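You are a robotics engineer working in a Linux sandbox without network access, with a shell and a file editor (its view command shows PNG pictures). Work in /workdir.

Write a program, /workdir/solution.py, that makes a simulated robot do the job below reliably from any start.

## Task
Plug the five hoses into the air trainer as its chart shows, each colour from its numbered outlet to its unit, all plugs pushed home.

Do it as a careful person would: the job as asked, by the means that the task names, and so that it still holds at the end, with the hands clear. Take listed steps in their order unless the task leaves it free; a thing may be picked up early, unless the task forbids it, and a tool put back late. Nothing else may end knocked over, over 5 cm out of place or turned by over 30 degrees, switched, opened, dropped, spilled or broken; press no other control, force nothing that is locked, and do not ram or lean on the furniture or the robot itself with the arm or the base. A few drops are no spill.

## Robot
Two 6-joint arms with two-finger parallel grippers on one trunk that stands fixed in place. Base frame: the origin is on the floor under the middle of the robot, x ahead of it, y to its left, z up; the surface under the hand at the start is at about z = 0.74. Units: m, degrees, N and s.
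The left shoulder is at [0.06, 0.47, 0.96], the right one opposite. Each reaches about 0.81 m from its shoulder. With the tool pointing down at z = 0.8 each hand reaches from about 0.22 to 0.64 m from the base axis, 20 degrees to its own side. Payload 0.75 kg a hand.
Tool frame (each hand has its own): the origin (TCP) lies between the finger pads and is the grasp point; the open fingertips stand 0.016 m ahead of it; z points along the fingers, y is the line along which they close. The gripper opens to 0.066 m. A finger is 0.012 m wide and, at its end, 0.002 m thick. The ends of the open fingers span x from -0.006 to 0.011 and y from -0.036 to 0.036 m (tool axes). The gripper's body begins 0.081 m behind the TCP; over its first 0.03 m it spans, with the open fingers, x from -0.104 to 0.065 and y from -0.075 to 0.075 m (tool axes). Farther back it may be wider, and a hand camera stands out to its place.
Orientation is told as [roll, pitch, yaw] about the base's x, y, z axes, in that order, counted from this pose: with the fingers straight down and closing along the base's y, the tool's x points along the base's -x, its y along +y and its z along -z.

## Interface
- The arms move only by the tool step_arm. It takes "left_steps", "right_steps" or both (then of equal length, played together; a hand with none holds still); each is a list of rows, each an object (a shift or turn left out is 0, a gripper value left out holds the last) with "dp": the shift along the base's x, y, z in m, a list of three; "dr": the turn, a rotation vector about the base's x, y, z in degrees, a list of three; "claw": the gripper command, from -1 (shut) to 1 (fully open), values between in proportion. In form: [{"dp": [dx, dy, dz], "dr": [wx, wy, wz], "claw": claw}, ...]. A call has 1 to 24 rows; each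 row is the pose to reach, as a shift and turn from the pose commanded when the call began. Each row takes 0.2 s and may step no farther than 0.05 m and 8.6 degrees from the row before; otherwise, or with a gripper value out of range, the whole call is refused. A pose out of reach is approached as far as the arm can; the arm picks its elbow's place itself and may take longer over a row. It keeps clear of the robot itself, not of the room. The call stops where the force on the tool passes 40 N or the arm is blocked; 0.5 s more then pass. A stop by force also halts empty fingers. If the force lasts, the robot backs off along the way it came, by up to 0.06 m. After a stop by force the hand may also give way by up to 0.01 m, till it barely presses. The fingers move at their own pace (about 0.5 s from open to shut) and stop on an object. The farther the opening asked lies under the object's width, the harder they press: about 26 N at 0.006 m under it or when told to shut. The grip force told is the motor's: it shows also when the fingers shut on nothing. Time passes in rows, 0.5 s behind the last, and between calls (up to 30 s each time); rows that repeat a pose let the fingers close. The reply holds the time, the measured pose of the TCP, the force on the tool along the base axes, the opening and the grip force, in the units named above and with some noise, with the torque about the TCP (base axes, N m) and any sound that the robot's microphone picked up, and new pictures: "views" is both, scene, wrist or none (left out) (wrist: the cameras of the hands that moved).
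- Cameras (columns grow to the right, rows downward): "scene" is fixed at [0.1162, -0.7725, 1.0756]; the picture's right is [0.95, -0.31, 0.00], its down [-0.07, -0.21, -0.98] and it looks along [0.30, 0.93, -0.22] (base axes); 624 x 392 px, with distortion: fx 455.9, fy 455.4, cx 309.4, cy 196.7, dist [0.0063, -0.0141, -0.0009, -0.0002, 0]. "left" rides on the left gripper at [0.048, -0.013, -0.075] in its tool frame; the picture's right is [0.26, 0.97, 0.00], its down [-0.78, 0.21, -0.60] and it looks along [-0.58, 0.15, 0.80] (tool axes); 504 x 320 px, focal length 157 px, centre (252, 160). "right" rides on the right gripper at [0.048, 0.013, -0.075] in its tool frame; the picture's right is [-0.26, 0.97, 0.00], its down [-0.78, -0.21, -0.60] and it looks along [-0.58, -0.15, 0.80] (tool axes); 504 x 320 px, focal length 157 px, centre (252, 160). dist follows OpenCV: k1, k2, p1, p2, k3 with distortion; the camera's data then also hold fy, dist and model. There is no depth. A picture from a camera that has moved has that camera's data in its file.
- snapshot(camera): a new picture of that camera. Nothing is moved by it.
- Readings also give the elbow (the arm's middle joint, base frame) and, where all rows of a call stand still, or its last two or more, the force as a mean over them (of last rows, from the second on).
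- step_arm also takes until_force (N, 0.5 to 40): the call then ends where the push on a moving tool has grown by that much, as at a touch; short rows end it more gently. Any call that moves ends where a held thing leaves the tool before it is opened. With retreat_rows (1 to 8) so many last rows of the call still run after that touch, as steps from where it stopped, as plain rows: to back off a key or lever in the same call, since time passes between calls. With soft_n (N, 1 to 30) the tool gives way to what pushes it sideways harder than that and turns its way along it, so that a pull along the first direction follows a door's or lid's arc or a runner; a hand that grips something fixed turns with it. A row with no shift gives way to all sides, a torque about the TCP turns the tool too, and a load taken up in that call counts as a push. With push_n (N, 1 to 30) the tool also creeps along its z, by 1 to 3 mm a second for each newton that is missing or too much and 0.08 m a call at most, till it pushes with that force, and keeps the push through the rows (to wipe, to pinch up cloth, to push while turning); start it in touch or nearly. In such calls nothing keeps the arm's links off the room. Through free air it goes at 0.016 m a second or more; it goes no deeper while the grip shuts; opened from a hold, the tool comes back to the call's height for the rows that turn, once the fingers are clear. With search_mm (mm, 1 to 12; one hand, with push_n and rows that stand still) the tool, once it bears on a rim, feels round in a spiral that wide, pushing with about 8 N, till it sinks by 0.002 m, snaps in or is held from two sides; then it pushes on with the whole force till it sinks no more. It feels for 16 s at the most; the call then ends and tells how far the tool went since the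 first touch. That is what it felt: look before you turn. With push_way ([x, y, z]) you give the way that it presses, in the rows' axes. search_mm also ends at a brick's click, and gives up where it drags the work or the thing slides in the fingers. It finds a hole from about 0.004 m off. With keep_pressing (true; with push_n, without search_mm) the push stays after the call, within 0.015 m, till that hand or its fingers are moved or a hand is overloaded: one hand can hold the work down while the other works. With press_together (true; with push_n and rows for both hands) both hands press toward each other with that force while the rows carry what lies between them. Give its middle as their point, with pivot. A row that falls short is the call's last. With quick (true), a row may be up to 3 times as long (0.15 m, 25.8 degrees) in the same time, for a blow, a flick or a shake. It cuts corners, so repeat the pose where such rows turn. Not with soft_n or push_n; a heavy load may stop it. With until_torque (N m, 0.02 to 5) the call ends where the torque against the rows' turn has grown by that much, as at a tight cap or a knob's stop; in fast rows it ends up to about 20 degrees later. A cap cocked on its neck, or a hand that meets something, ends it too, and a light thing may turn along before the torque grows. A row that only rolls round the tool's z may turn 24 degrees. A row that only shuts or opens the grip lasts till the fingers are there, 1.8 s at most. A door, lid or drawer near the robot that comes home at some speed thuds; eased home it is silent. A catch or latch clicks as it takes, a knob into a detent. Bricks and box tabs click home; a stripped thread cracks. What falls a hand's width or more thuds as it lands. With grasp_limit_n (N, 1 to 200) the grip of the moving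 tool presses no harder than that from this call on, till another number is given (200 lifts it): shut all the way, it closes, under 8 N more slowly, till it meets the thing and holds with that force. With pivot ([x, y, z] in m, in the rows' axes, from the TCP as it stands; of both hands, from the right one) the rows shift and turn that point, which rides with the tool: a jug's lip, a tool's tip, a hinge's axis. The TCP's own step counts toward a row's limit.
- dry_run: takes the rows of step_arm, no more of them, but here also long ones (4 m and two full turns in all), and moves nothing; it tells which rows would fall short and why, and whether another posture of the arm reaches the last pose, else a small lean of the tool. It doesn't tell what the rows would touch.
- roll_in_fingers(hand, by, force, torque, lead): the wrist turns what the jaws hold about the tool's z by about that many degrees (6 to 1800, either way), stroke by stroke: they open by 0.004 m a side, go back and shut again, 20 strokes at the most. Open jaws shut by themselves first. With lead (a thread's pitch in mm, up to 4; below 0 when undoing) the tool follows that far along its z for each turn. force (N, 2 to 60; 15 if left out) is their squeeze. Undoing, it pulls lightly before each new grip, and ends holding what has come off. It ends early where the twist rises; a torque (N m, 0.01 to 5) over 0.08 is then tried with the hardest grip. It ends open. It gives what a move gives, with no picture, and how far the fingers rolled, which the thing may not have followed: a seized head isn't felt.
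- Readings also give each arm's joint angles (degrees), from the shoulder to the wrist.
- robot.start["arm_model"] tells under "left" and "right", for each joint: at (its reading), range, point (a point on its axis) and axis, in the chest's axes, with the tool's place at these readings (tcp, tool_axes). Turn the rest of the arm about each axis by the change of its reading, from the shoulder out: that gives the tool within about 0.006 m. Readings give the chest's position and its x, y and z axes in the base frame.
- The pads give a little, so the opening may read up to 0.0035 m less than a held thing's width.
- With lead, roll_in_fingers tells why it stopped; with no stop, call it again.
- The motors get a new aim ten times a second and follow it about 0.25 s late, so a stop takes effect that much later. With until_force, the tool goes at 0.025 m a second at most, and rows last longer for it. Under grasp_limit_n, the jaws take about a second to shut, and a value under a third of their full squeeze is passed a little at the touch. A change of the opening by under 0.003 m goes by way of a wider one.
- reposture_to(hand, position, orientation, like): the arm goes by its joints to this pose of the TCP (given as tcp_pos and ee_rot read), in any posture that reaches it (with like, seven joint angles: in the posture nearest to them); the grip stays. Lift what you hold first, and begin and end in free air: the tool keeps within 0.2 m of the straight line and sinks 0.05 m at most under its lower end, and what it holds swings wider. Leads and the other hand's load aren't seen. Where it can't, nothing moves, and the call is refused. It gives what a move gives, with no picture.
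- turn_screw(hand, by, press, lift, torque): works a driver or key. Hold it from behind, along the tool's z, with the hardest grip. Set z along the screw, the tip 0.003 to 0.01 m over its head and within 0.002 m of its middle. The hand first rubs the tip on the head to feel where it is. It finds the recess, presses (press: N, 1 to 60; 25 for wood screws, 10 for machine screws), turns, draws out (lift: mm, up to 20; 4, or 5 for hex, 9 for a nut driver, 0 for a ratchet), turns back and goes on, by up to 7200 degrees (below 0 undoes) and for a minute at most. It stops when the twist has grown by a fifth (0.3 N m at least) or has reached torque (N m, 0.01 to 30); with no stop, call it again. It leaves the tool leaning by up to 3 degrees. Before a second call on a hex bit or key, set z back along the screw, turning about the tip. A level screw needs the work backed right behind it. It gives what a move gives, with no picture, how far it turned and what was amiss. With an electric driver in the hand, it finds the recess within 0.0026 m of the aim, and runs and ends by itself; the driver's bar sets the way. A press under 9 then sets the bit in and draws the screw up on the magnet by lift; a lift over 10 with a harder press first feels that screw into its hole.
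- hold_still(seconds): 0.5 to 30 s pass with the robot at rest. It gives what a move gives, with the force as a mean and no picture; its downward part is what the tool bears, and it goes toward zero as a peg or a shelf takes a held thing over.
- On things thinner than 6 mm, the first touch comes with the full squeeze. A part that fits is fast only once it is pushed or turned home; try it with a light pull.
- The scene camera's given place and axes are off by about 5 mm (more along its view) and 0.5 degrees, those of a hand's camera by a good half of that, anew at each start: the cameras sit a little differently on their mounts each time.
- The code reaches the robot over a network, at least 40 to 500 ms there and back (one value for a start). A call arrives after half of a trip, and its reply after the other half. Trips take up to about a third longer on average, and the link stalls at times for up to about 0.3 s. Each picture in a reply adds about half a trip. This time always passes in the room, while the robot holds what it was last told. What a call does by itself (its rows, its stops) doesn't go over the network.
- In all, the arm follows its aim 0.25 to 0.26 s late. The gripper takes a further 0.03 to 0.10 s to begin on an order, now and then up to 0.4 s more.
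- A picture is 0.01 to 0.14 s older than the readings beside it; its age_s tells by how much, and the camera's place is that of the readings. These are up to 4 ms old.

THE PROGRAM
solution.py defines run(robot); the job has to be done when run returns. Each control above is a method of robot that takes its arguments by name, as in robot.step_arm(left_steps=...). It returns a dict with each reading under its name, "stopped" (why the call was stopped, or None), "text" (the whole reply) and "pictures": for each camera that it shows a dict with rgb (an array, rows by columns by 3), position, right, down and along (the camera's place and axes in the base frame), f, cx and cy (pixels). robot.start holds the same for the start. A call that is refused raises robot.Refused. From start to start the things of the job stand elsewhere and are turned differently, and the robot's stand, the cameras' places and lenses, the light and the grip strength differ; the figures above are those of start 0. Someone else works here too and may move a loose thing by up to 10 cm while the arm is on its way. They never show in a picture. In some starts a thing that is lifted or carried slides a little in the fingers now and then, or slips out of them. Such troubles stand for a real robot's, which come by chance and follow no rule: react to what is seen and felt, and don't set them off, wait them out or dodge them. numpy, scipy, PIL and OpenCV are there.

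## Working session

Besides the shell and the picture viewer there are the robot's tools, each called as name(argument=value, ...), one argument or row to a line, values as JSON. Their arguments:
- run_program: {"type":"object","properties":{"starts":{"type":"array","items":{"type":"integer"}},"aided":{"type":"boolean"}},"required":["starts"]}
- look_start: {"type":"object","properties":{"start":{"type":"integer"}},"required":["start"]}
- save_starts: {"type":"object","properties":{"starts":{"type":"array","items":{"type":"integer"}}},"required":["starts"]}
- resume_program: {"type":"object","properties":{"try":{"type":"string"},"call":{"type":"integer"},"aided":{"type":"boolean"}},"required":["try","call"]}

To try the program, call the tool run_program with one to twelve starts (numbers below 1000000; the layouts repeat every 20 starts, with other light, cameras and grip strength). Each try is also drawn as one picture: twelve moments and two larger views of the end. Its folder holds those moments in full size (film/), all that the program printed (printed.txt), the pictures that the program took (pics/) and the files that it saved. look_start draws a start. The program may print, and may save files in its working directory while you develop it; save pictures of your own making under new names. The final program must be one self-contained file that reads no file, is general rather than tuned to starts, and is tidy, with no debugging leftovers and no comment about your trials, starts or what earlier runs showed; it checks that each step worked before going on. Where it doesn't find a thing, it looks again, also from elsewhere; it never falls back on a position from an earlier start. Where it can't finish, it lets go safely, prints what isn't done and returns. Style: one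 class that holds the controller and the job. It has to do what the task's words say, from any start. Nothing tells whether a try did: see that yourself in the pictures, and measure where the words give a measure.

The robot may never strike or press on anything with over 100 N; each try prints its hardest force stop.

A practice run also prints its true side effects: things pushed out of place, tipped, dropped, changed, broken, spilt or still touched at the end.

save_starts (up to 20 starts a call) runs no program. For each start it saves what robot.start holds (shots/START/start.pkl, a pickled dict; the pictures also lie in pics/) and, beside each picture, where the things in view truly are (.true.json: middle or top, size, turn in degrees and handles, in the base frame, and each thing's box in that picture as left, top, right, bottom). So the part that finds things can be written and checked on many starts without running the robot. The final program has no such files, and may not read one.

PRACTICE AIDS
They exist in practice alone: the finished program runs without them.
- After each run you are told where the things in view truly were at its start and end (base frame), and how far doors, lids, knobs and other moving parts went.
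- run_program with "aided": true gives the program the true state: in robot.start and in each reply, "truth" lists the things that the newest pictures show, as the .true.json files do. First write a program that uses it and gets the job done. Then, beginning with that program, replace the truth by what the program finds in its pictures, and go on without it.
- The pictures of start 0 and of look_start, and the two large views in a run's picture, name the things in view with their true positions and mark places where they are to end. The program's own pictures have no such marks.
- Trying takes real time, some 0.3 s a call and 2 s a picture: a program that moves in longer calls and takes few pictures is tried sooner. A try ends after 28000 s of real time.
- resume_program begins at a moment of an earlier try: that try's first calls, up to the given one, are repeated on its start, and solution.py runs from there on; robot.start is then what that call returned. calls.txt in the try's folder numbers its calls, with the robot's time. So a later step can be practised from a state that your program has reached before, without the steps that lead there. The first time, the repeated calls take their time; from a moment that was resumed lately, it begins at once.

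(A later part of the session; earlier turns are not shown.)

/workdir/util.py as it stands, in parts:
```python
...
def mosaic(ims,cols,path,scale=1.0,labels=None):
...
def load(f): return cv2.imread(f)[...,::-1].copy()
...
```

```bash
cd /workdir && cat src/60_job.py devwrap.py dev.py pic.py edit.py util.py
```

```text
    # ----------------------------------------------------------------- handling

    def raised(self, pose, height):
        """The pose straight above another with the TCP at least this high."""
        return self.nudged(pose, np.array([0, 0, max(height - pose[2, 3], 0)]))

    def survey(self):
        """Look over the table with both hands and return the loose plugs."""
        self.views = []
        for arm, y in zip(self.arms, (0.25, -0.11)):
            self.move(arm, self.station(arm, -0.17, y, 0.19, 0, nearest=0.1), self.FULL_OPENING, 0.035)
        self.views = [self.look(arm) for arm in self.arms]
        plugs = []
        for colour in self.COLOURS:
            loose = 2 - list(self.plugged.values()).count(colour)
            seen = [plug for view in self.views for plug in self.spot_plugs(view, colour)] if loose else []
            kept = []
            for plug in sorted(seen, key=lambda plug: abs((plug.pose - plug.view.camera)[1, 3]) - plug.score):
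                if plug.score > 0.4 and all(np.linalg.norm((plug.pose - old.pose)[:3, 3]) > 0.014 for old in kept):
                    kept.append(plug)
            plugs += kept[:loose]
        return plugs

    def look_again(self, arm, plug):
        """Measure a lying plug exactly from close by."""
        view = self.look(arm)
        near = [other for other in self.spot_plugs(view, plug.colour)
                if np.linalg.norm((other.pose - plug.pose)[:3, 3]) < 0.012
                and other.pose[:3, 0] @ plug.pose[:3, 0] > 0.9]
        if not near:
            raise RuntimeError(f"the {plug.colour} plug isn't where it was seen")
        sights = [(view, view.camera), (plug.view, plug.view.camera)]
        pose, _ = self.fit_plug(sights, near[0].pose, near[0].pose, [0.004, 0.004, 0.001, 0.001, 0.08, 0.2])
        plug.pose = self.plug_pose(pose[:3, 3], pose[:3, 0])
        self.log("again", self.show(near[0].pose), "%.2f" % near[0].score, self.show(plug.pose), self.truth(plug.pose), view=view, pose=plug.pose)
        return view

    def pick_up(self, grip):
        """Take a plug off the table and return its pose in the tool's frame."""
        arm, plug, hold = grip.arm, grip.plug, self.hold_for(grip.tilt)
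        pose = self.tool_for(plug.pose, hold, grip.lean)
        self.move(arm, self.raised(pose, 0.13), 0.05)
        self.move(arm, self.raised(pose, 0.08))
        views = self.views + [self.look_again(arm, plug)]
        lying = self.plug_pose(plug.pose[:3, 3], self.unit(plug.pose[:3, 0] * [1, 1, 0.5]))
        lying[2, 3] = max(lying[2, 3] - 0.001, self.REST_Z)
        clutter, along, opening = min(
            (self.clutter(views, plug, self.tool_for(lying, self.hold_for(grip.tilt, along), grip.lean), opening)
             + 200 * abs(along) + 100 * (0.03 - opening), along, opening)
            for along in (0, -0.003, 0.003) for opening in (0.03, 0.025, 0.021))
        pose = self.tool_for(lying, self.hold_for(grip.tilt, along), grip.lean)
        dip = abs(pose[2, 1]) * (opening / 2 - 0.006)
        self.move(arm, self.nudged(pose, np.array([0, 0, 0.05])), opening)
        above = self.nudged(pose, -0.016 * pose[:3, 2])
        self.move(arm, above, pace=0.012)
        self.trim(arm, above, self.PINCH, [0.0012, 0.0012, 0.003], 3)
        self.move(arm, self.nudged(pose, -dip * pose[:3, 2]), pace=0.005)
        if dip > 0.001:
            self.move(arm, pose, 0.018)
        self.log("  at", "clutter %.1f" % clutter, along, opening, self.twist(pose, self.tool(arm))[:3] * 1000)
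        self.set_opening(arm, 0)
        if not 0.011 < arm.opening < 0.0155:
            raise RuntimeError(f"the fingers closed to {arm.opening:.4f} m, which isn't a plug's width")
        hold = np.linalg.inv(self.tool(arm)) @ lying
        hold = self.frame(Rotation.from_euler("y", np.arctan2(-hold[2, 0], hold[0, 0])).as_matrix(),
                          hold[:3, 3] * [1, 0, 1])
        self.move(arm, self.nudged(pose, [0, 0, 0.012] - 0.012 * lying[:3, 0]), pace=0.01)
        back = np.array([min(-0.085 - pose[0, 3], -0.012), 0, 0])
        self.move(arm, self.raised(self.nudged(pose, back), self.CARRY_Z), pace=0.015)
        return hold

    def measure_hold(self, arm, colour, hold):
        """See how the plug lies in the fingers."""
        view = self.look(arm)
        if not 0.011 < arm.opening < 0.0155:
            raise RuntimeError(f"the {colour} plug has left the fingers")
        seen, _ = self.fit_plug([(view, arm.mount)], hold, hold, [0.001, 0.0004, 0.0004, 0.001, 0.05, 0.02])
        pose = view.tool @ seen
        self.log("hold", self.show(view.tool @ hold), self.show(pose), self.truth(pose), "like %.2f" % self.likeness(view, colour, pose[None, :3, 3], pose[None, :3, 0])[0], view=view, pose=pose)
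        return seen

    def push_home(self, arm, aim, tip):
        """Push ever harder straight into the socket; return whether the plug snapped home."""
        for force in (1, 3, 5, 7, 9, 11, 13, 15, 17, 19, 21, 23):
            miss = self.carry(self.tool(arm), tip) - self.carry(aim, tip)
            depth = miss[0]
            if force > 11 and depth < 0.004:
                return False
            if force <= 7 and depth > 0.0015:
                aim = self.nudged(aim, miss * [0, 0.6, 0.3])
            goal = self.nudged(aim, np.array([np.clip(depth + 0.0015, 0.001, self.PIN_LENGTH + 0.004), 0, 0]))
            reply = self.bear(arm, goal, [force, 0, 0])
            self.log("    push", force, self.carry(self.tool(arm), tip) * 1000, arm.force, "snap" in reply["text"], reply["stopped"] or "")
            if "heard: snap" in reply["text"]:
                self.bear(arm, self.tool(arm), [force, 0, 0])
                return True
        return False

    def draw_back(self, arm, aim, tip):
        """Ease the push off and draw the pin clear of the socket."""
        for force in (0, -3, -6, -9, -12, -15):
            depth = self.carry(self.tool(arm), tip)[0]
            if force and depth < 0.001:
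                break
            self.bear(arm, self.nudged(aim, np.array([depth - 0.003, 0, 0])), [force, 0, 0])
        self.bear(arm, self.nudged(aim, np.array([-0.008, 0, 0])), [0, 0, 0])

    def plug_in(self, grip, hold):
        """Carry a held plug to its socket, push it home and let go."""
        arm, colour, socket = grip.arm, grip.plug.colour, grip.socket
        lean = self.socket_lean(arm, socket, hold)[1]

        def aim(depth):
            return self.tool_for(self.socket_pose(socket, depth), hold, lean)

        self.move(arm, self.raised(aim(-0.05), self.CARRY_Z), pace=0.018)
        self.move(arm, self.raised(aim(-0.016), self.CARRY_Z - 0.01), pace=0.015)
        for _ in range(5):
            self.move(arm, aim(-0.011), pace=0.01)
            hold = self.measure_hold(arm, colour, hold)
            tip = self.carry(hold, self.TIP)
            self.move(arm, aim(-0.005), pace=0.005)
            self.trim(arm, aim(-0.002), tip, [0.0012, 0.0007, 0.0007])
            self.log("  aimed", lean, (self.carry(self.tool(arm), tip) - self.carry(aim(0), tip)) * 1000)
            if self.push_home(arm, aim(0), tip):
                self.plugged[socket] = colour
                self.bear(arm, self.tool(arm), [2, 0, 0])
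                self.let_go(arm)
                return
            self.draw_back(arm, aim(0), tip)
        raise RuntimeError(f"the {colour} plug didn't go home")

    def lay_down(self, grip, hold):
        """Lay a held plug where it can be taken better."""
        place, lean = self.resting_place(grip, hold)
        self.log("lay", self.show(place), lean)
        pose = self.nudged(self.tool_for(place, hold, lean), np.array([0, 0, 0.004]))
        self.move(grip.arm, self.raised(pose, self.CARRY_Z), pace=0.018)
        self.move(grip.arm, pose, pace=0.012)
        self.let_go(grip.arm)

    def let_go(self, arm):
        """Open the fingers a little and draw them up, clear of plugs and hoses."""
        self.set_opening(arm, max(arm.opening + 0.005, 0.023))
        pose = self.tool(arm)
        pose = self.nudged(pose, 0.02 * self.unit(-pose[:3, 2] * [0.3, 1, 1]))
        self.move(arm, pose, pace=0.008)
        self.move(arm, self.raised(self.nudged(pose, np.array([-0.02, 0, 0])), 0.12))

    def recover(self, arm):
        """After a failed step, put down whatever the hand holds and raise it."""
        pose = self.tool(arm)
        if 0.003 < arm.opening < 0.017 and pose[2, 3] > 0.035:
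            pose = self.nudged(pose, np.array([min(-0.11 - pose[0, 3], 0), 0, 0]))
            self.move(arm, pose, pace=0.012)
            self.move(arm, self.nudged(pose, np.array([0, 0, 0.032 - pose[2, 3]])), pace=0.012)
        self.let_go(arm)

    # ------------------------------------------------------------------ the job

    def run(self):
        self.get_ready()
        for _ in range(22):
            plugs = self.survey()
            self.log("survey", self.plugged, len(plugs), views=self.views, plugs=plugs)
            if len(self.plugged) == len(self.SOCKET_Y):
                break
            grip = self.choose(plugs)
            if grip is None:
                break
            self.log("TAKE", grip.plug.colour, grip.plug.socket, grip.socket, grip.arm.name)
            for arm in self.arms:
                if arm is not grip.arm:
                    self.park(arm)
            try:
                hold = self.pick_up(grip)
                (self.lay_down if grip.socket is None else self.plug_in)(grip, hold)
            except RuntimeError as trouble:
                self.log("TROUBLE", trouble)
                self.misses.append((grip.plug.colour, grip.plug.pose[:3, 3]))
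                self.recover(grip.arm)


def run(robot):
    HosePlugger(robot).run()


# ---- development only
import pickle as _pickle, traceback as _tb, time as _time
class _Logged:
    def __init__(s, robot):
        s._r = robot; s.start = robot.start; s.Refused = robot.Refused; s.log = [('start', {}, robot.start)]; s.last = robot.start; s.notes = []; s.truth = []; s.t = 0; s.views = {}; s.troubles = 0
    def __getattr__(s, name):
        def call(**k):
            o = getattr(s._r, name)(**k); s.log.append((name, k, o)); s.last = o; s.t = o.get('t', s.t)
            if o.get('pictures'): s.truth = o.get('truth', [])
            x = [l for l in o['text'].split('\n') if l.startswith('heard') and l != 'heard: snap']
            if x: print(len(s.log) - 1, x, file=_F)
            return o
        return call
_F = None
def _log(self, *a, view=None, pose=None, views=None, plugs=None):
    r = self.robot; print(len(r.log) - 1, *a, file=_F, flush=True)
    if a[0] in ('TROUBLE',): r.troubles += 1
    if view is not None: r.notes.append((a[0], view.index, [pose]))
    for v in views or []: r.notes.append((a[0], v.index, [p.pose for p in plugs]))
def _show(self, T):
    return '(%.1f %.1f %.1f h%.0f p%.0f)' % (*T[:3, 3] * 1000, np.degrees(np.arctan2(T[1, 0], T[0, 0])), np.degrees(np.arcsin(T[2, 0])))
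def _origin(self):
    b = self.base[:3, 3]; return np.array([round(b[0] / .05) * .05, round((b[1] - .003) / .05) * .05 + .003, -.74])
def _truth(self, T):
    P = [t for t in self.robot.truth if 'plug' in t['name']]
    if not P: return ''
    t = min(P, key=lambda t: np.linalg.norm(_origin(self) + t['centre'] - T[:3, 3]))
    return 'true(%.1f %.1f %.1f h%.0f p%.0f)' % (*(_origin(self) + t['centre'] - .002 * T[:3, 0]) * 1000, t['yaw'] + 90, t['tilt'] - 90)
_photo = HosePlugger.photograph
def _photograph(self, arm):
    v = _photo(self, arm); v.index = len(self.robot.log) - 1; return v
_loc = HosePlugger.locate
def _locate(self, v):
    _loc(self, v)
    self.robot.views[v.index] = dict(hand=v.arm.name, focal=v.focal, centre=v.centre, opening=v.opening, camera=v.camera, tool=v.tool, mount=v.arm.mount, located=v.located, origin=_origin(self), plugged=dict(self.plugged))
    if not v.located: _log(self, 'not located')
    return v
HosePlugger.log = _log; HosePlugger.show = _show; HosePlugger.truth = _truth; HosePlugger.photograph = _photograph; HosePlugger.locate = _locate
def run(robot):
    global _F
    np.set_printoptions(precision=2, suppress=True, linewidth=200)
    _F = open('dev.txt', 'w'); r = _Logged(robot); t0 = _time.time(); s = HosePlugger(r)
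    try:
        s.run()
    except Exception:
        print(_tb.format_exc()); print(_tb.format_exc(), file=_F)
    finally:
        print('plugged', len(s.plugged), 'troubles', getattr(r, 'troubles', 0) if 'troubles' in vars(r) else 0, 'real %.0f cpu %.0f' % (_time.time() - t0, _time.process_time()))
        _F.close(); _pickle.dump((r.log, r.notes, r.views), open('log.pkl', 'wb'))
import os
os.environ.setdefault('OMP_NUM_THREADS','1');os.environ.setdefault('OPENBLAS_NUM_THREADS','1')
from util import *
from types import SimpleNamespace as Record
from scipy.spatial.transform import Rotation as Rot
def source(): return ''.join(open(f).read() for f in sorted(glob.glob('/workdir/src/*.py')))
open('/workdir/tmp/built.py','w').write(source())
import sys;sys.path.insert(0,'/workdir/tmp')
from built import HosePlugger as H

class Run:
    def __init__(r,name):
        r.dir=glob.glob('/workdir/runs/'+name)[0];r.log,r.notes,r.views=pickle.load(open(r.dir+'/log.pkl','rb'))
        r.s=H.__new__(H);r.s.random=np.random.default_rng(0);r.s.plugged={};r.s.log=lambda *a,**k:None
    def view(r,i):
        s=r.s;d=r.views[i];o=r.log[i][2];v=Record(**d,index=i,image=o['pictures'][d['hand']]['rgb'].astype('f4'),truth=o.get('truth',[]),arm=Record(name=d['hand'],mount=d['mount']))
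        free=1-s.finger_mask(v,v.mount)
        v.unhidden,v.clear=(cv2.erode(free,np.ones((k,k)),borderValue=0).astype('f4') for k in (3,7));s.classify(v);return v
    def draw(r,i,poses=(),box=None,S=1):
        v=r.view(i);x0,y0,w,h=box or (0,0,504,320)
        c=cv2.resize(cv2.getRectSubPix(v.image,(w,h),(x0+(w-1)/2,y0+(h-1)/2)).astype('u1'),None,fx=S,fy=S,interpolation=cv2.INTER_CUBIC)
        for T in poses:
            for ol in r.s.plug_outlines(v,v.camera,T)[1:]:
                q=np.clip((ol-[x0,y0]+0.5)*S-0.5,-9999,9999);cv2.polylines(c,[cv2.convexHull((q*16).astype(np.int32))],True,(255,0,255),1,cv2.LINE_AA,4)
        return np.ascontiguousarray(c[::-1,::-1])
"pic.py run cols scale idx...   (idx may be 's' for all surveys, 'sN' for the Nth survey)"
from dev import *
r=Run(sys.argv[1]);N={n[1]:n[2] for n in r.notes};S=[n[1] for n in r.notes if n[0]=='survey'];I=[]
for a in sys.argv[4:]: I+= S if a=='s' else [S[2*int(a[1:])],S[2*int(a[1:])+1]] if a[0]=='s' else [i for i in r.views if int(a.split(':')[0])<=i<=int(a.split(':')[-1])]
mosaic([r.draw(i,N.get(i,()),S=float(sys.argv[3])) for i in I],int(sys.argv[2]),'tmp/m.png',1,I)
def sub(p,*pairs):
    p='/workdir/'+p;t=open(p).read()
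    for a,b in zip(pairs[::2],pairs[1::2]):
        assert t.count(a)==1,(p,t.count(a),a);t=t.replace(a,b)
    open(p,'w').write(t)
def method(name,text):
    "replace a method (with decorators) anywhere in src"
    import glob,re
    for p in glob.glob('/workdir/src/*.py'):
        t=open(p).read();m=re.search(r'(    @\w+\n)?    def %s\(.*?(?=\n\n    (def|@|#)|\n*\Z)'%name,t,re.S)
        if m:
            open(p,'w').write((t[:m.start()]+text.strip('\n')+t[m.end():]).replace('\n\n\n\n','\n\n'));return
    raise KeyError(name)
import pickle,json,numpy as np,cv2,glob,os
np.set_printoptions(precision=4,suppress=True,linewidth=200)
def ray(p,u,v):
    d=np.array(p['along'])+np.array(p['right'])*(u-p['cx'])/p['f']+np.array(p['down'])*(v-p['cy'])/p.get('fy',p['f'])
    return d/np.linalg.norm(d)
def hit(p,u,v,ax,val):
    d=ray(p,u,v);o=np.array(p['position']);return o+d*(val-o[ax])/d[ax]
def mosaic(ims,cols,path,scale=1.0,labels=None):
    ims=[cv2.resize(i,None,fx=scale,fy=scale,interpolation=cv2.INTER_CUBIC if scale>1 else cv2.INTER_AREA) if scale!=1 else i.copy() for i in ims]
    h=max(i.shape[0] for i in ims);w=max(i.shape[1] for i in ims)
    rows=(len(ims)+cols-1)//cols
    M=np.zeros((rows*h,cols*w,3),np.uint8)
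    for k,i in enumerate(ims):
        i=np.ascontiguousarray(i)
        if labels: cv2.putText(i,str(labels[k]),(3,14),0,0.5,(255,0,255),1)
        M[k//cols*h:k//cols*h+i.shape[0],k%cols*w:k%cols*w+i.shape[1]]=i
    cv2.imwrite(path,M[...,::-1])
def load(f): return cv2.imread(f)[...,::-1].copy()
def scatter(x,y,w=450,h=330,title='',lim=None):
    im=np.full((h,w,3),255,np.uint8);x=np.asarray(x);y=np.asarray(y)
    x0,x1,y0,y1=lim or (x.min(),x.max(),y.min(),y.max())
    f=lambda a,b:(int(10+(a-x0)/(x1-x0+1e-12)*(w-20)),int(h-10-(b-y0)/(y1-y0+1e-12)*(h-35)))
    cv2.line(im,f(0,y0),f(0,y1),(190,190,190));cv2.line(im,f(x0,0),f(x1,0),(190,190,190))
    for a,b in zip(x,y): cv2.circle(im,f(a,b),2,(0,0,200),-1)
    cv2.putText(im,'%s x %.2f..%.2f y %.2f..%.2f'%(title,x0,x1,y0,y1),(3,14),0,0.45,(0,0,0));return im
```

```bash
cd /workdir && ls runs | tail -20 && ls runs/016_start0* && grep -v push runs/016_start0*/dev.txt | cut -c1-200 | head -150
```

```text
005_start16
005_start19
005_start3
005_start4
005_start7
005_start8
006_start0
007_start0
008_start0
009_start0
010_start0
011_start0
012_start0
013_start16
013_start3
013_start4
014_start0
015_start0
016_start0
016_start3
calls.txt
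dev.txt
film
film.png
log.pkl
pics
printed.txt
solution.py
24 chart [1 3 0 2 4] [-0.64 -0.48  0.29 -1.08  1.12 -0.06 -0.29  0.68  0.14 -0.1 ] [0 3 2 1 4] [0.72 0.49 0.08 0.01 0.42] [ 0.23  0.2   0.06 -0.01  0.22]
28 survey {} 9
28   red 5 (-85.5 312.6 7.5 h21 p0) score 0.87 left 26 0 5 cost 0.4 clutter 2.7 drawback 4.2 rank 5.9
28   red 2 (-101.8 363.6 7.5 h11 p0) score 0.51 left 33 8 2 cost 0.3 clutter 3.3 drawback 10.0 rank 12.7
28   green 0 (-88.5 202.2 7.5 h31 p0) score 0.94 left 33 0 0 cost 0.2 clutter 0.7 drawback 1.8 rank 2.3
28   green 3 (-61.1 155.6 7.5 h33 p0) score 0.76 left 26 0 3 cost 0.0 clutter 1.4 drawback 0.0 rank 1.2
28   blue 1 (-44.5 20.0 7.5 h18 p0) score 0.46 left 33 -16 1 cost 1.2 clutter 1.1 drawback 6.0 rank 7.8
28   yellow 4 (-128.0 7.0 7.5 h10 p0) score 0.93 right 26 0 4 cost 0.0 clutter 3.7 drawback 1.8 rank 3.8
28   yellow 8 (-115.5 -45.9 7.5 h16 p0) score 0.77 right 33 0 8 cost 0.2 clutter 0.6 drawback 1.9 rank 2.7
28   black 9 (-63.1 -220.7 7.5 h-11 p0) score 0.75 right 33 0 9 cost 0.2 clutter 0.4 drawback 0.0 rank 0.8
28   black 7 (-54.4 -167.7 7.5 h-10 p0) score 0.69 right 26 0 7 cost 0.0 clutter 1.4 drawback 0.4 rank 1.7
28 TAKE black 9 9 right
32 again (-64.6 -219.6 7.5 h-12 p0) 0.94 (-65.1 -220.1 6.2 h-8 p1) true(-66.0 -219.7 7.0 h-8 p0)
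36   at clutter 2.3 0 0.03 [-0.34  0.79 -0.14]
43 hold (-36.8 -232.2 48.4 h-0 p0) (-36.4 -232.3 48.1 h-0 p-0) true(-37.0 -232.0 48.0 h0 p0) like 0.17
47   aimed -8 [-1.71  0.36  0.15]
64 survey {9: 'black'} 8
64   red 5 (-86.0 312.7 7.5 h19 p0) score 0.90 left 26 0 5 cost 0.4 clutter 7.2 drawback 4.2 rank 8.1
64   red 2 (-101.9 363.5 7.5 h6 p0) score 0.51 left 33 8 2 cost 0.3 clutter 4.6 drawback 10.0 rank 13.3
64   green 0 (-89.6 200.7 7.5 h30 p0) score 0.69 left 33 0 0 cost 0.2 clutter 1.5 drawback 1.7 rank 3.2
64   green 3 (-60.6 155.2 7.5 h32 p0) score 0.88 left 26 0 3 cost 0.0 clutter 3.4 drawback 0.0 rank 2.0
64   blue 1 (-45.5 19.6 7.5 h15 p0) score 0.51 left 33 -16 1 cost 0.8 clutter 3.9 drawback 6.0 rank 9.1
64   yellow 4 (-128.8 6.3 7.5 h15 p0) score 0.90 right 26 0 4 cost 0.0 clutter 3.1 drawback 1.8 rank 3.6
64   yellow 8 (-116.0 -46.0 7.5 h17 p0) score 0.83 right 33 0 8 cost 0.3 clutter 3.2 drawback 2.0 rank 4.0
64   black 7 (-52.9 -149.9 7.5 h26 p0) score 0.55 right 26 -16 7 cost 0.3 clutter 3.2 drawback 0.0 rank 1.9
64 TAKE black 7 7 right
68 again (-54.3 -149.1 7.5 h18 p0) 0.89 (-55.5 -150.2 6.6 h21 p1) true(-55.9 -149.7 8.0 h21 p0)
73   at clutter 2.5 0 0.021 [-1.04  1.47  1.42]
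80 hold (-37.1 -72.1 48.1 h-0 p0) (-35.3 -72.2 48.2 h2 p-1) true(-33.0 -71.1 48.0 h1 p0) like 0.25
83   aimed 0 [-0.99  0.17  0.25]
99 survey {9: 'black', 7: 'black'} 7
99   red 5 (-86.0 312.6 7.5 h19 p0) score 0.86 left 26 0 5 cost 0.4 clutter 8.0 drawback 4.2 rank 8.5
99   red 2 (-102.7 362.4 7.5 h16 p0) score 0.46 left 33 0 2 cost 0.3 clutter 4.1 drawback 10.0 rank 13.2
99   green 0 (-89.6 200.6 7.5 h33 p0) score 0.67 left 33 0 0 cost 0.2 clutter 1.8 drawback 1.7 rank 3.3
99   green 3 (-60.6 155.9 7.5 h33 p0) score 0.86 left 26 0 3 cost 0.0 clutter 3.4 drawback 0.0 rank 2.0
99   blue 1 (-45.1 20.1 7.5 h13 p0) score 0.49 left 33 -16 1 cost 0.8 clutter 3.0 drawback 6.0 rank 8.7
99   yellow 4 (-128.1 6.8 7.5 h14 p0) score 0.93 right 26 0 4 cost 0.0 clutter 3.8 drawback 1.8 rank 3.9
99   yellow 8 (-116.4 -45.8 7.5 h17 p0) score 0.79 right 33 -8 8 cost 0.3 clutter 2.1 drawback 0.0 rank 1.5
99 TAKE yellow 8 8 right
103 again (-115.5 -44.7 7.5 h14 p0) 0.97 (-117.2 -45.6 7.5 h13 p-2) true(-116.9 -45.5 7.1 h12 p0)
107   at clutter 1.8 0 0.03 [-0.34  0.4   0.88]
114 hold (-37.0 -151.8 47.7 h-0 p-0) (-35.5 -151.9 48.2 h0 p-2) true(-36.0 -152.0 48.1 h0 p1) like 0.23
117   aimed 0 [-2.12  0.65 -0.01]
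134 survey {9: 'black', 7: 'black', 8: 'yellow'} 6
134   red 5 (-85.7 312.2 7.5 h20 p0) score 0.87 left 26 0 5 cost 0.4 clutter 4.6 drawback 4.2 rank 6.8
134   red 2 (-102.2 363.3 7.5 h11 p0) score 0.53 left 33 8 2 cost 0.3 clutter 3.6 drawback 10.0 rank 12.8
134   green 3 (-61.3 154.9 7.5 h33 p0) score 0.91 left 26 0 3 cost 0.0 clutter 3.2 drawback 0.0 rank 1.8
134   green 0 (-88.7 202.1 7.5 h30 p0) score 0.92 left 33 0 0 cost 0.2 clutter 1.4 drawback 1.8 rank 2.7
134   blue 1 (-46.6 17.8 7.5 h-0 p0) score 0.58 left 33 -8 1 cost 0.3 clutter 3.3 drawback 6.0 rank 8.6
134   yellow 4 (-138.7 -33.4 7.5 h55 p0) score 0.72 right 20 8 4 cost 0.3 clutter 2.6 drawback 1.8 rank 3.0
134 TAKE green 3 3 left
138 again (-62.7 154.9 7.5 h31 p0) 0.76 (-63.8 152.3 8.4 h34 p-3) true(-63.7 153.9 7.1 h31 p0)
142   at clutter 1.7 0 0.03 [ 0.43  1.17 -0.95]
149 hold (-38.3 71.3 48.8 h0 p-0) (-37.8 71.6 48.9 h-0 p1) true(-37.0 71.0 49.0 h1 p2) like 0.17
156   aimed -8 [-2.4   1.37 -0.47]
172 survey {9: 'black', 7: 'black', 8: 'yellow', 3: 'green'} 6
172   red 5 (-84.6 311.7 7.5 h23 p0) score 0.88 left 26 0 5 cost 0.4 clutter 5.7 drawback 6.0 rank 9.1
172   red 2 (-101.5 363.0 7.5 h13 p0) score 0.81 left 33 8 2 cost 0.3 clutter 5.1 drawback 10.0 rank 13.0
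172   green 0 (-111.1 173.6 7.5 h51 p0) score 0.89 left 33 0 0 cost 0.2 clutter 1.6 drawback 3.5 rank 3.9
172   blue 1 (-66.3 63.9 7.5 h21 p0) score 0.72 left 33 -8 1 cost 0.3 clutter 14.0 drawback 2.0 rank 7.6
172   blue 6 (-45.2 16.5 7.5 h26 p0) score 0.49 right 26 0 6 cost 0.0 clutter 7.3 drawback 2.0 rank 6.7
172   yellow 4 (-140.2 -35.3 7.5 h55 p0) score 0.61 right 20 8 4 cost 0.3 clutter 2.7 drawback 2.4 rank 3.9
172 TAKE green 0 0 left
176 again (-111.9 173.6 7.5 h44 p0) 0.97 (-113.4 170.6 7.5 h47 p-0) true(-113.4 171.5 8.0 h47 p0)
180   at clutter 1.5 0 0.03 [-0.79 -0.2  -0.71]
187 hold (-38.2 301.7 47.6 h-0 p0) (-38.0 301.8 47.5 h-1 p0) true(-38.0 302.0 47.0 h-1 p0) like 0.18
189   aimed 0 [-2.14  0.5  -0.02]
204 survey {9: 'black', 7: 'black', 8: 'yellow', 3: 'green', 0: 'green'} 5
204   red 5 (-85.9 312.4 7.5 h21 p0) score 0.88 left 26 0 5 cost 0.4 clutter 4.4 drawback 4.0 rank 6.5
204   red 2 (-102.1 363.2 7.5 h10 p0) score 0.59 left 33 8 2 cost 0.3 clutter 5.0 drawback 8.0 rank 11.4
204   blue 6 (-48.7 21.4 7.5 h32 p0) score 0.66 right 26 0 6 cost 0.0 clutter 4.0 drawback 2.0 rank 4.7
204   blue 1 (-67.1 64.3 7.5 h22 p0) score 0.43 left 33 -8 1 cost 0.3 clutter 6.4 drawback 0.0 rank 4.4
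204   yellow 4 (-138.4 -33.1 7.5 h54 p0) score 0.70 right 20 8 4 cost 0.3 clutter 3.0 drawback 2.7 rank 4.2
204 TAKE yellow 4 4 right
208 again (-138.9 -33.4 7.5 h56 p0) 0.91 (-139.6 -33.0 6.6 h57 p-1) true(-140.1 -33.7 8.0 h54 p0)
211   at clutter 3.2 0 0.025 [ 0.27 -1.    0.34]
218 hold (-35.0 37.9 49.6 h0 p1) (-34.8 38.1 49.4 h-1 p-0) true(-35.0 38.0 50.0 h0 p1) like 0.44
221   aimed 8 [-2.01  0.02 -0.44]
237 survey {9: 'black', 7: 'black', 8: 'yellow', 3: 'green', 0: 'green', 4: 'yellow'} 3
237   red 5 (-85.4 314.0 7.5 h16 p0) score 0.86 left 26 0 5 cost 0.4 clutter 11.1 drawback 2.0 rank 7.4
237   red 2 (-101.7 364.3 7.5 h9 p0) score 0.58 left 33 8 2 cost 0.3 clutter 6.6 drawback 8.0 rank 12.2
237   blue 1 (-48.3 21.8 7.5 h34 p0) score 0.51 right 26 0 None cost 2.5 clutter 25.2 drawback 6.0 rank 12.5
237 TAKE red 5 5 left
241 again (-85.7 313.0 7.5 h17 p0) 0.97 (-87.1 312.2 6.7 h19 p1) true(-87.9 312.4 7.0 h18 p0)
245   at clutter 2.5 0 0.03 [-0.27 -0.29 -0.32]
252 hold (-36.7 -0.0 47.4 h0 p0) (-37.0 0.1 47.4 h-1 p1) true(-37.0 0.1 48.0 h-1 p0) like 0.18
254   aimed -24 [-1.86  0.12  0.27]
271 survey {9: 'black', 7: 'black', 8: 'yellow', 3: 'green', 0: 'green', 4: 'yellow', 5: 'red'} 3
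271   red 2 (-137.8 106.8 7.5 h53 p0) score 0.73 left 33 -8 2 cost 0.3 clutter 2.0 drawback 1.6 rank 2.5
271   blue 6 (-46.6 19.9 7.5 h30 p0) score 0.72 right 26 0 6 cost 0.0 clutter 37.0 drawback 0.0 rank 5.6
271   blue 1 (-65.7 62.1 7.5 h18 p0) score 0.43 left 33 -8 1 cost 0.3 clutter 10.0 drawback 2.0 rank 8.2
271 TAKE red 2 2 left
275 again (-136.7 108.7 7.5 h62 p0) 0.84 (-138.0 106.9 7.6 h63 p-2) true(-138.9 107.2 8.1 h57 p0)
279   at clutter 2.0 0 0.021 [-1.53 -0.19  0.76]
286 hold (-38.3 154.1 48.0 h0 p-0) (-37.4 154.3 48.3 h-1 p2) true(-37.0 154.0 47.9 h-1 p2) like 0.15
293   aimed 0 [-2.86  0.46 -0.4 ]
310 survey {9: 'black', 7: 'black', 8: 'yellow', 3: 'green', 0: 'green', 4: 'yellow', 5: 'red', 2: 'red'} 2
310   blue 6 (-47.4 19.4 7.5 h28 p0) score 0.72 right 26 0 6 cost 0.0 clutter 46.5 drawback 0.0 rank 5.6
310   blue 1 (-64.7 61.5 7.5 h19 p0) score 0.44 left 33 -8 1 cost 0.3 clutter 10.1 drawback 0.0 rank 6.2
310 TAKE blue 6 6 right
314 again (-43.6 21.8 7.5 h31 p0) 0.50 (-47.8 19.1 8.7 h33 p1) true(-47.7 19.9 8.0 h28 p0)
320 TROUBLE the right hand was stopped: stopped in row 5 (right hand): the force on the tool passed its limit at 41 N (the readings are from after the stop); the commanded pose is now the measured one
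327 survey {9: 'black', 7: 'black', 8: 'yellow', 3: 'green', 0: 'green', 4: 'yellow', 5: 'red', 2: 'red'} 2
327   blue 6 (-50.2 18.5 7.5 h122 p0) score 0.56 right -20 -16 None cost 4.1 clutter 26.6 drawback 0.0 rank 9.7
327   blue 1 (-66.7 63.7 7.5 h19 p0) score 0.41 left 33 -8 1 cost 0.3 clutter 5.1 drawback 2.0 rank 5.8
327 TAKE blue 1 1 left
331 again (-64.6 65.6 7.5 h26 p0) 0.95 (-66.1 63.7 7.1 h27 p2) true(-66.8 64.1 7.9 h25 p2)
338   at clutter 2.3 0 0.03 [-2.09 -1.3   0.72]
345 hold (-38.2 227.0 47.1 h-0 p-0) (-37.5 227.1 47.2 h-1 p0) true(-37.0 227.0 47.0 h-1 p0) like 0.20
347   aimed 0 [-2.04  0.62  0.19]
364 survey {9: 'black', 7: 'black', 8: 'yellow', 3: 'green', 0: 'green', 4: 'yellow', 5: 'red', 2: 'red', 1: 'blue'} 0
```

```bash
cd /workdir && python pic.py '016_start0*' 4 0.8 s && ls shots | head -30 && ls shots/0 shots/0/pics
```

```text
0
1
10
11
12
13
14
15
16
17
18
19
2
3
4
5
6
7
8
9
shots/0:
pics
start.pkl

shots/0/pics:
000_left.json
000_left.png
000_left.true.json
000_right.json
000_right.png
000_right.true.json
000_scene.json
000_scene.png
000_scene.true.json
```

View /workdir/tmp/m.png

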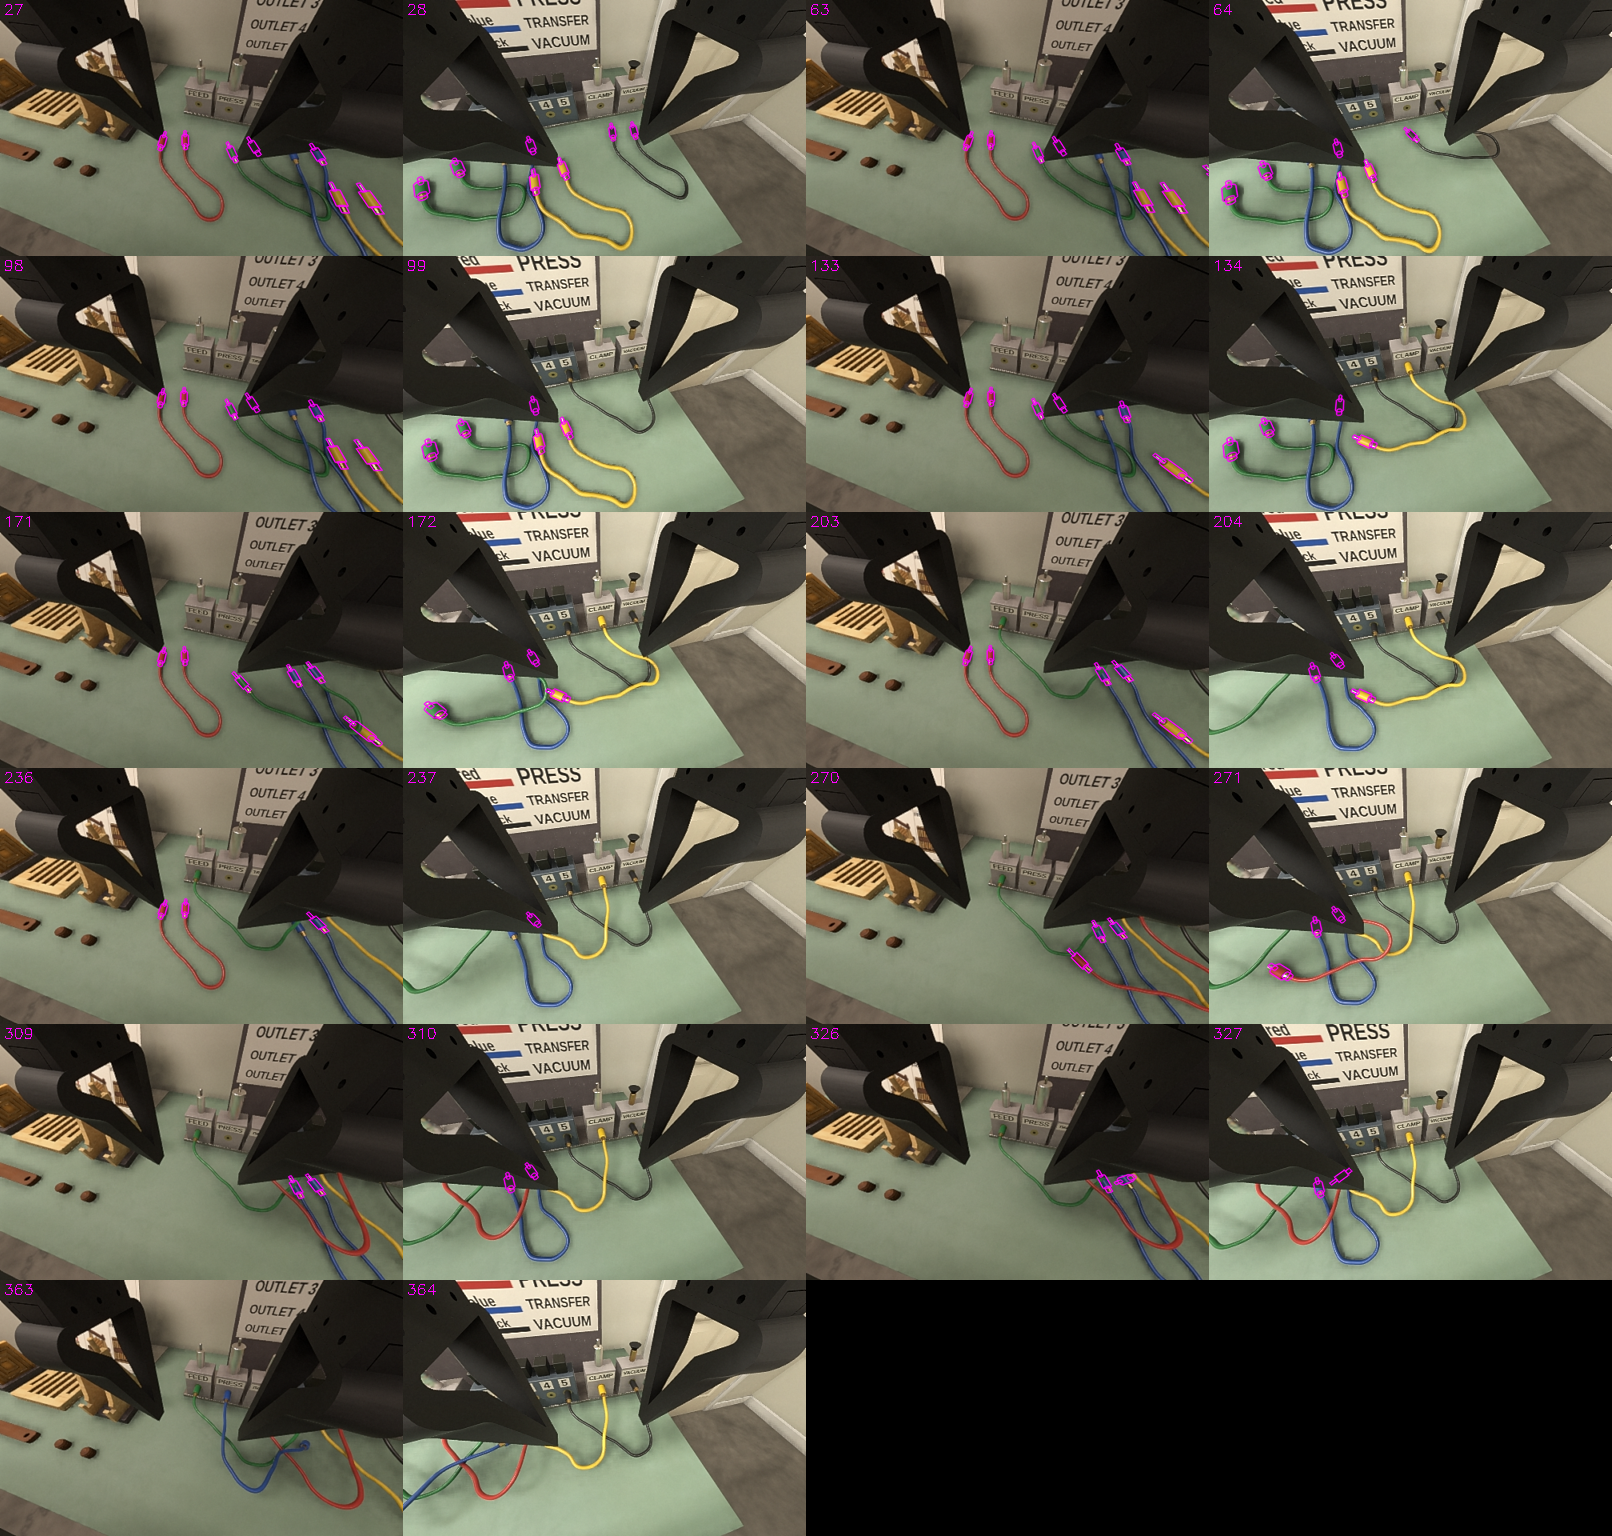

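```bash
cd /workdir && cat ortho.py | head -30; python - <<'E'
import json,numpy as np,glob
for s in range(20):
    T={}
    for c in ('scene','left','right'):
        d=json.load(open(f'shots/{s}/pics/000_{c}.true.json'))
        d=d if isinstance(d,list) else d.get('things',d)
        for t in d: T[t['name']]=t
    if s==0: print([k for k in T]); print([t for t in T.values() if 'plug' in t['name']][0]); print([t for t in T.values() if 'hose' in t['name'] and 'plug' not in t['name']][:1])
E
```

```text
from util import *
P,R,t,(xf,dx),cnt=pickle.load(open('tmp/sfm.pkl','rb'))
def proj(R,t,X):
    c=(X-t)@R; return c[...,:2]/c[...,2:]*157.4+[251.5,159.5],c[...,2]
fm={}
for h,idx in (('r',range(9)),('l',range(9,15))):
    m=np.max([P[i]['rgb'].max(2) for i in idx],0)<75
    m=cv2.dilate(m.astype('u1'),np.ones((9,9)))
    for i in idx: fm[i]=m
def ortho(X,pw=6):
    acc=0;W=0
    for i,p in enumerate(P):
        uv,d=proj(R[i],t[i],X);uv[d<0.01]=-5;u,v=uv[...,0].astype('f4'),uv[...,1].astype('f4')
        im=cv2.remap(p['rgb'],u,v,cv2.INTER_CUBIC).astype('f4')
        ok=cv2.remap(1-fm[i],u,v,cv2.INTER_NEAREST)*(u>2)*(u<501)*(v>2)*(v<317)
        a=np.linalg.norm(np.gradient(uv,axis=0),axis=-1);b=np.linalg.norm(np.gradient(uv,axis=1),axis=-1)
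        w=ok*np.minimum(np.minimum(a,b),1)**pw
        acc=acc+im*w[...,None];W=W+w
    return (acc/(W[...,None]+1e-30)).clip(0,255).astype('u1')
if __name__=='__main__':
    Y,Z=np.meshgrid(np.arange(0.30,-0.36,-0.00025),np.arange(0.85,0.73,-0.00025))
    im=ortho(np.stack([Y*0+xf,Y,Z],-1));cv2.imwrite('tmp/front.png',im[...,::-1])
    cv2.imwrite('tmp/a.png',np.vstack([im[:,:1320],im[:,1320:2640]])[...,::-1])
    Y,Z=np.meshgrid(np.arange(0.22,-0.26,-0.0005),np.arange(1.1,0.82,-0.0005))
    im=ortho(np.stack([Y*0+xf+dx,Y,Z],-1));cv2.imwrite('tmp/chart.png',im[...,::-1])
['green trainer hose', 'green hose plug', 'yellow trainer hose', 'yellow hose plug', 'red trainer hose', 'red hose plug', 'blue trainer hose', 'blue hose plug', 'black trainer hose', 'black hose plug', 'caddy end piece']
{'name': 'green hose plug', 'centre': [0.438, 0.102, 0.747], 'size': [0.015, 0.015, 0.048], 'yaw': -59.0, 'tilt': 90, 'foot_top_z': [0.74, 0.755], 'box': [376, 96, 388, 114]}
[{'name': 'green trainer hose', 'centre': [0.365, 0.045, 0.744], 'corners': [[0.333, -0.019, 0.743], [0.365, -0.025, 0.743], [0.419, 0.09, 0.747], [0.391, 0.137, 0.747]], 'top_z': 0.747, 'box': [322, 56, 410, 98]}]
```

View /workdir/shots/1/pics/000_scene.png

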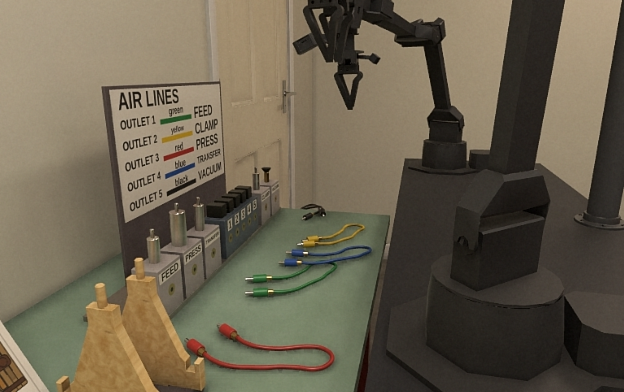

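```bash
cd /workdir && python - <<'E'
from util import *
mosaic([load(f'shots/{s}/pics/000_scene.png') for s in range(20)],4,'tmp/m.png',0.72,list(range(20)))
for s in range(20):
    P=[]
    for c in ('scene','left','right'):
        d=json.load(open(f'shots/{s}/pics/000_{c}.true.json'))
        d=d if isinstance(d,list) else d.get('things',d)
        for t in d:
            if 'plug' in t['name'] and all(np.linalg.norm(np.subtract(t['centre'],q['centre']))>.003 for q in P): P.append(t)
    P.sort(key=lambda t:-t['centre'][1])
    print(s,np.round(json.load(open(f'shots/{s}/pics/000_scene.json'))['position'],2),' '.join('%s(%d,%d)'%(t['name'][:3],t['centre'][0]*1000,t['centre'][1]*1000) for t in P))
E
```

```text
0 [ 0.12 -0.77  1.08] red(398,311) red(414,260) gre(411,148) gre(438,102) blu(444,20) blu(456,-34) yel(373,-46) yel(385,-98) bla(444,-220) bla(436,-273)
1 [0.15 0.92 1.11] red(425,426) red(397,379) gre(392,256) gre(411,205) blu(373,124) blu(374,72) yel(363,17) yel(361,-11) bla(409,-170) bla(376,-211)
2 [0.08 0.76 1.14] red(374,295) red(400,248) gre(403,179) gre(418,136) blu(454,39) blu(426,-6) yel(399,-75) yel(414,-127) bla(342,-194) bla(369,-241)
3 [ 0.25 -0.85  1.11] red(410,219) red(404,165) gre(428,105) gre(456,59) blu(427,-8) blu(406,-57) yel(424,-126) yel(432,-179) bla(432,-272) bla(448,-324)
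4 [ 0.05 -0.7   1.16] red(325,289) red(342,228) gre(440,211) gre(430,158) blu(407,68) blu(403,24) yel(421,-34) yel(393,-82) bla(421,-175) bla(401,-225)
5 [0.2  0.67 1.45] red(396,326) red(389,272) gre(438,226) gre(425,173) blu(390,106) blu(400,52) yel(440,-13) yel(425,-65) bla(396,-170) bla(425,-216)
6 [ 0.08 -0.8   1.1 ] red(365,256) red(367,202) gre(404,107) gre(421,56) blu(425,3) blu(435,-51) yel(394,-113) yel(390,-175) bla(456,-254) bla(456,-308)
7 [0.18 0.74 1.07] red(439,224) red(427,171) gre(397,102) gre(369,56) blu(439,-31) blu(419,-81) yel(367,-127) yel(351,-178) bla(434,-267) bla(431,-321)
8 [ 0.15 -0.64  1.1 ] red(435,374) red(450,322) gre(392,261) gre(363,215) blu(345,119) blu(365,69) yel(432,43) yel(453,-6) bla(394,-60) bla(406,-113)
9 [ 0.27 -0.59  1.39] red(401,361) red(422,311) gre(429,186) gre(421,133) blu(345,77) blu(344,25) yel(433,-36) yel(435,-90) bla(350,-143) bla(341,-196)
10 [-0.19 -0.39  1.24] red(335,352) gre(462,343) red(323,330) gre(457,289) blu(339,174) blu(367,132) yel(351,41) yel(382,20) bla(432,-50) bla(417,-102)
11 [ 0.14 -0.69  1.35] red(385,291) red(385,244) gre(446,126) gre(418,92) blu(364,65) blu(351,13) yel(405,-56) yel(394,-109) bla(428,-204) bla(453,-252)
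12 [0.26 0.72 1.39] red(423,329) red(416,275) gre(384,228) gre(390,175) blu(421,106) blu(416,52) yel(365,-5) yel(358,-58) bla(418,-167) bla(434,-219)
13 [ 0.15 -0.73  1.08] red(436,355) red(451,303) gre(417,189) gre(430,137) blu(421,86) blu(434,30) yel(385,-6) yel(431,-69) bla(399,-197) bla(385,-235)
14 [0.16 0.82 1.1 ] red(437,308) red(412,260) gre(418,208) gre(426,159) blu(418,65) blu(397,24) yel(381,-6) yel(381,-60) bla(427,-100) bla(451,-148)
15 [0.06 0.84 1.1 ] red(386,383) red(389,329) gre(367,267) gre(373,214) blu(411,168) blu(428,117) yel(373,48) yel(353,-2) bla(386,-139) bla(410,-187)
16 [ 0.19 -0.68  1.16] red(412,352) red(441,306) gre(502,217) gre(497,163) blu(450,116) blu(452,62) yel(438,-11) yel(423,-63) bla(484,-155) bla(452,-199)
17 [-0.    0.73  1.37] red(410,391) red(393,339) gre(432,232) gre(434,179) blu(392,111) blu(386,77) yel(443,26) yel(456,-26) bla(437,-109) bla(441,-163)
18 [0.08 0.79 1.15] red(425,282) red(433,228) gre(352,189) gre(364,136) blu(434,125) blu(414,75) yel(393,-17) yel(386,-71) bla(438,-117) bla(418,-167)
19 [ 0.27 -0.76  1.14] red(354,302) red(387,239) gre(487,194) gre(463,191) blu(443,101) blu(443,47) yel(437,13) yel(431,-42) bla(442,-165) bla(466,-214)
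```

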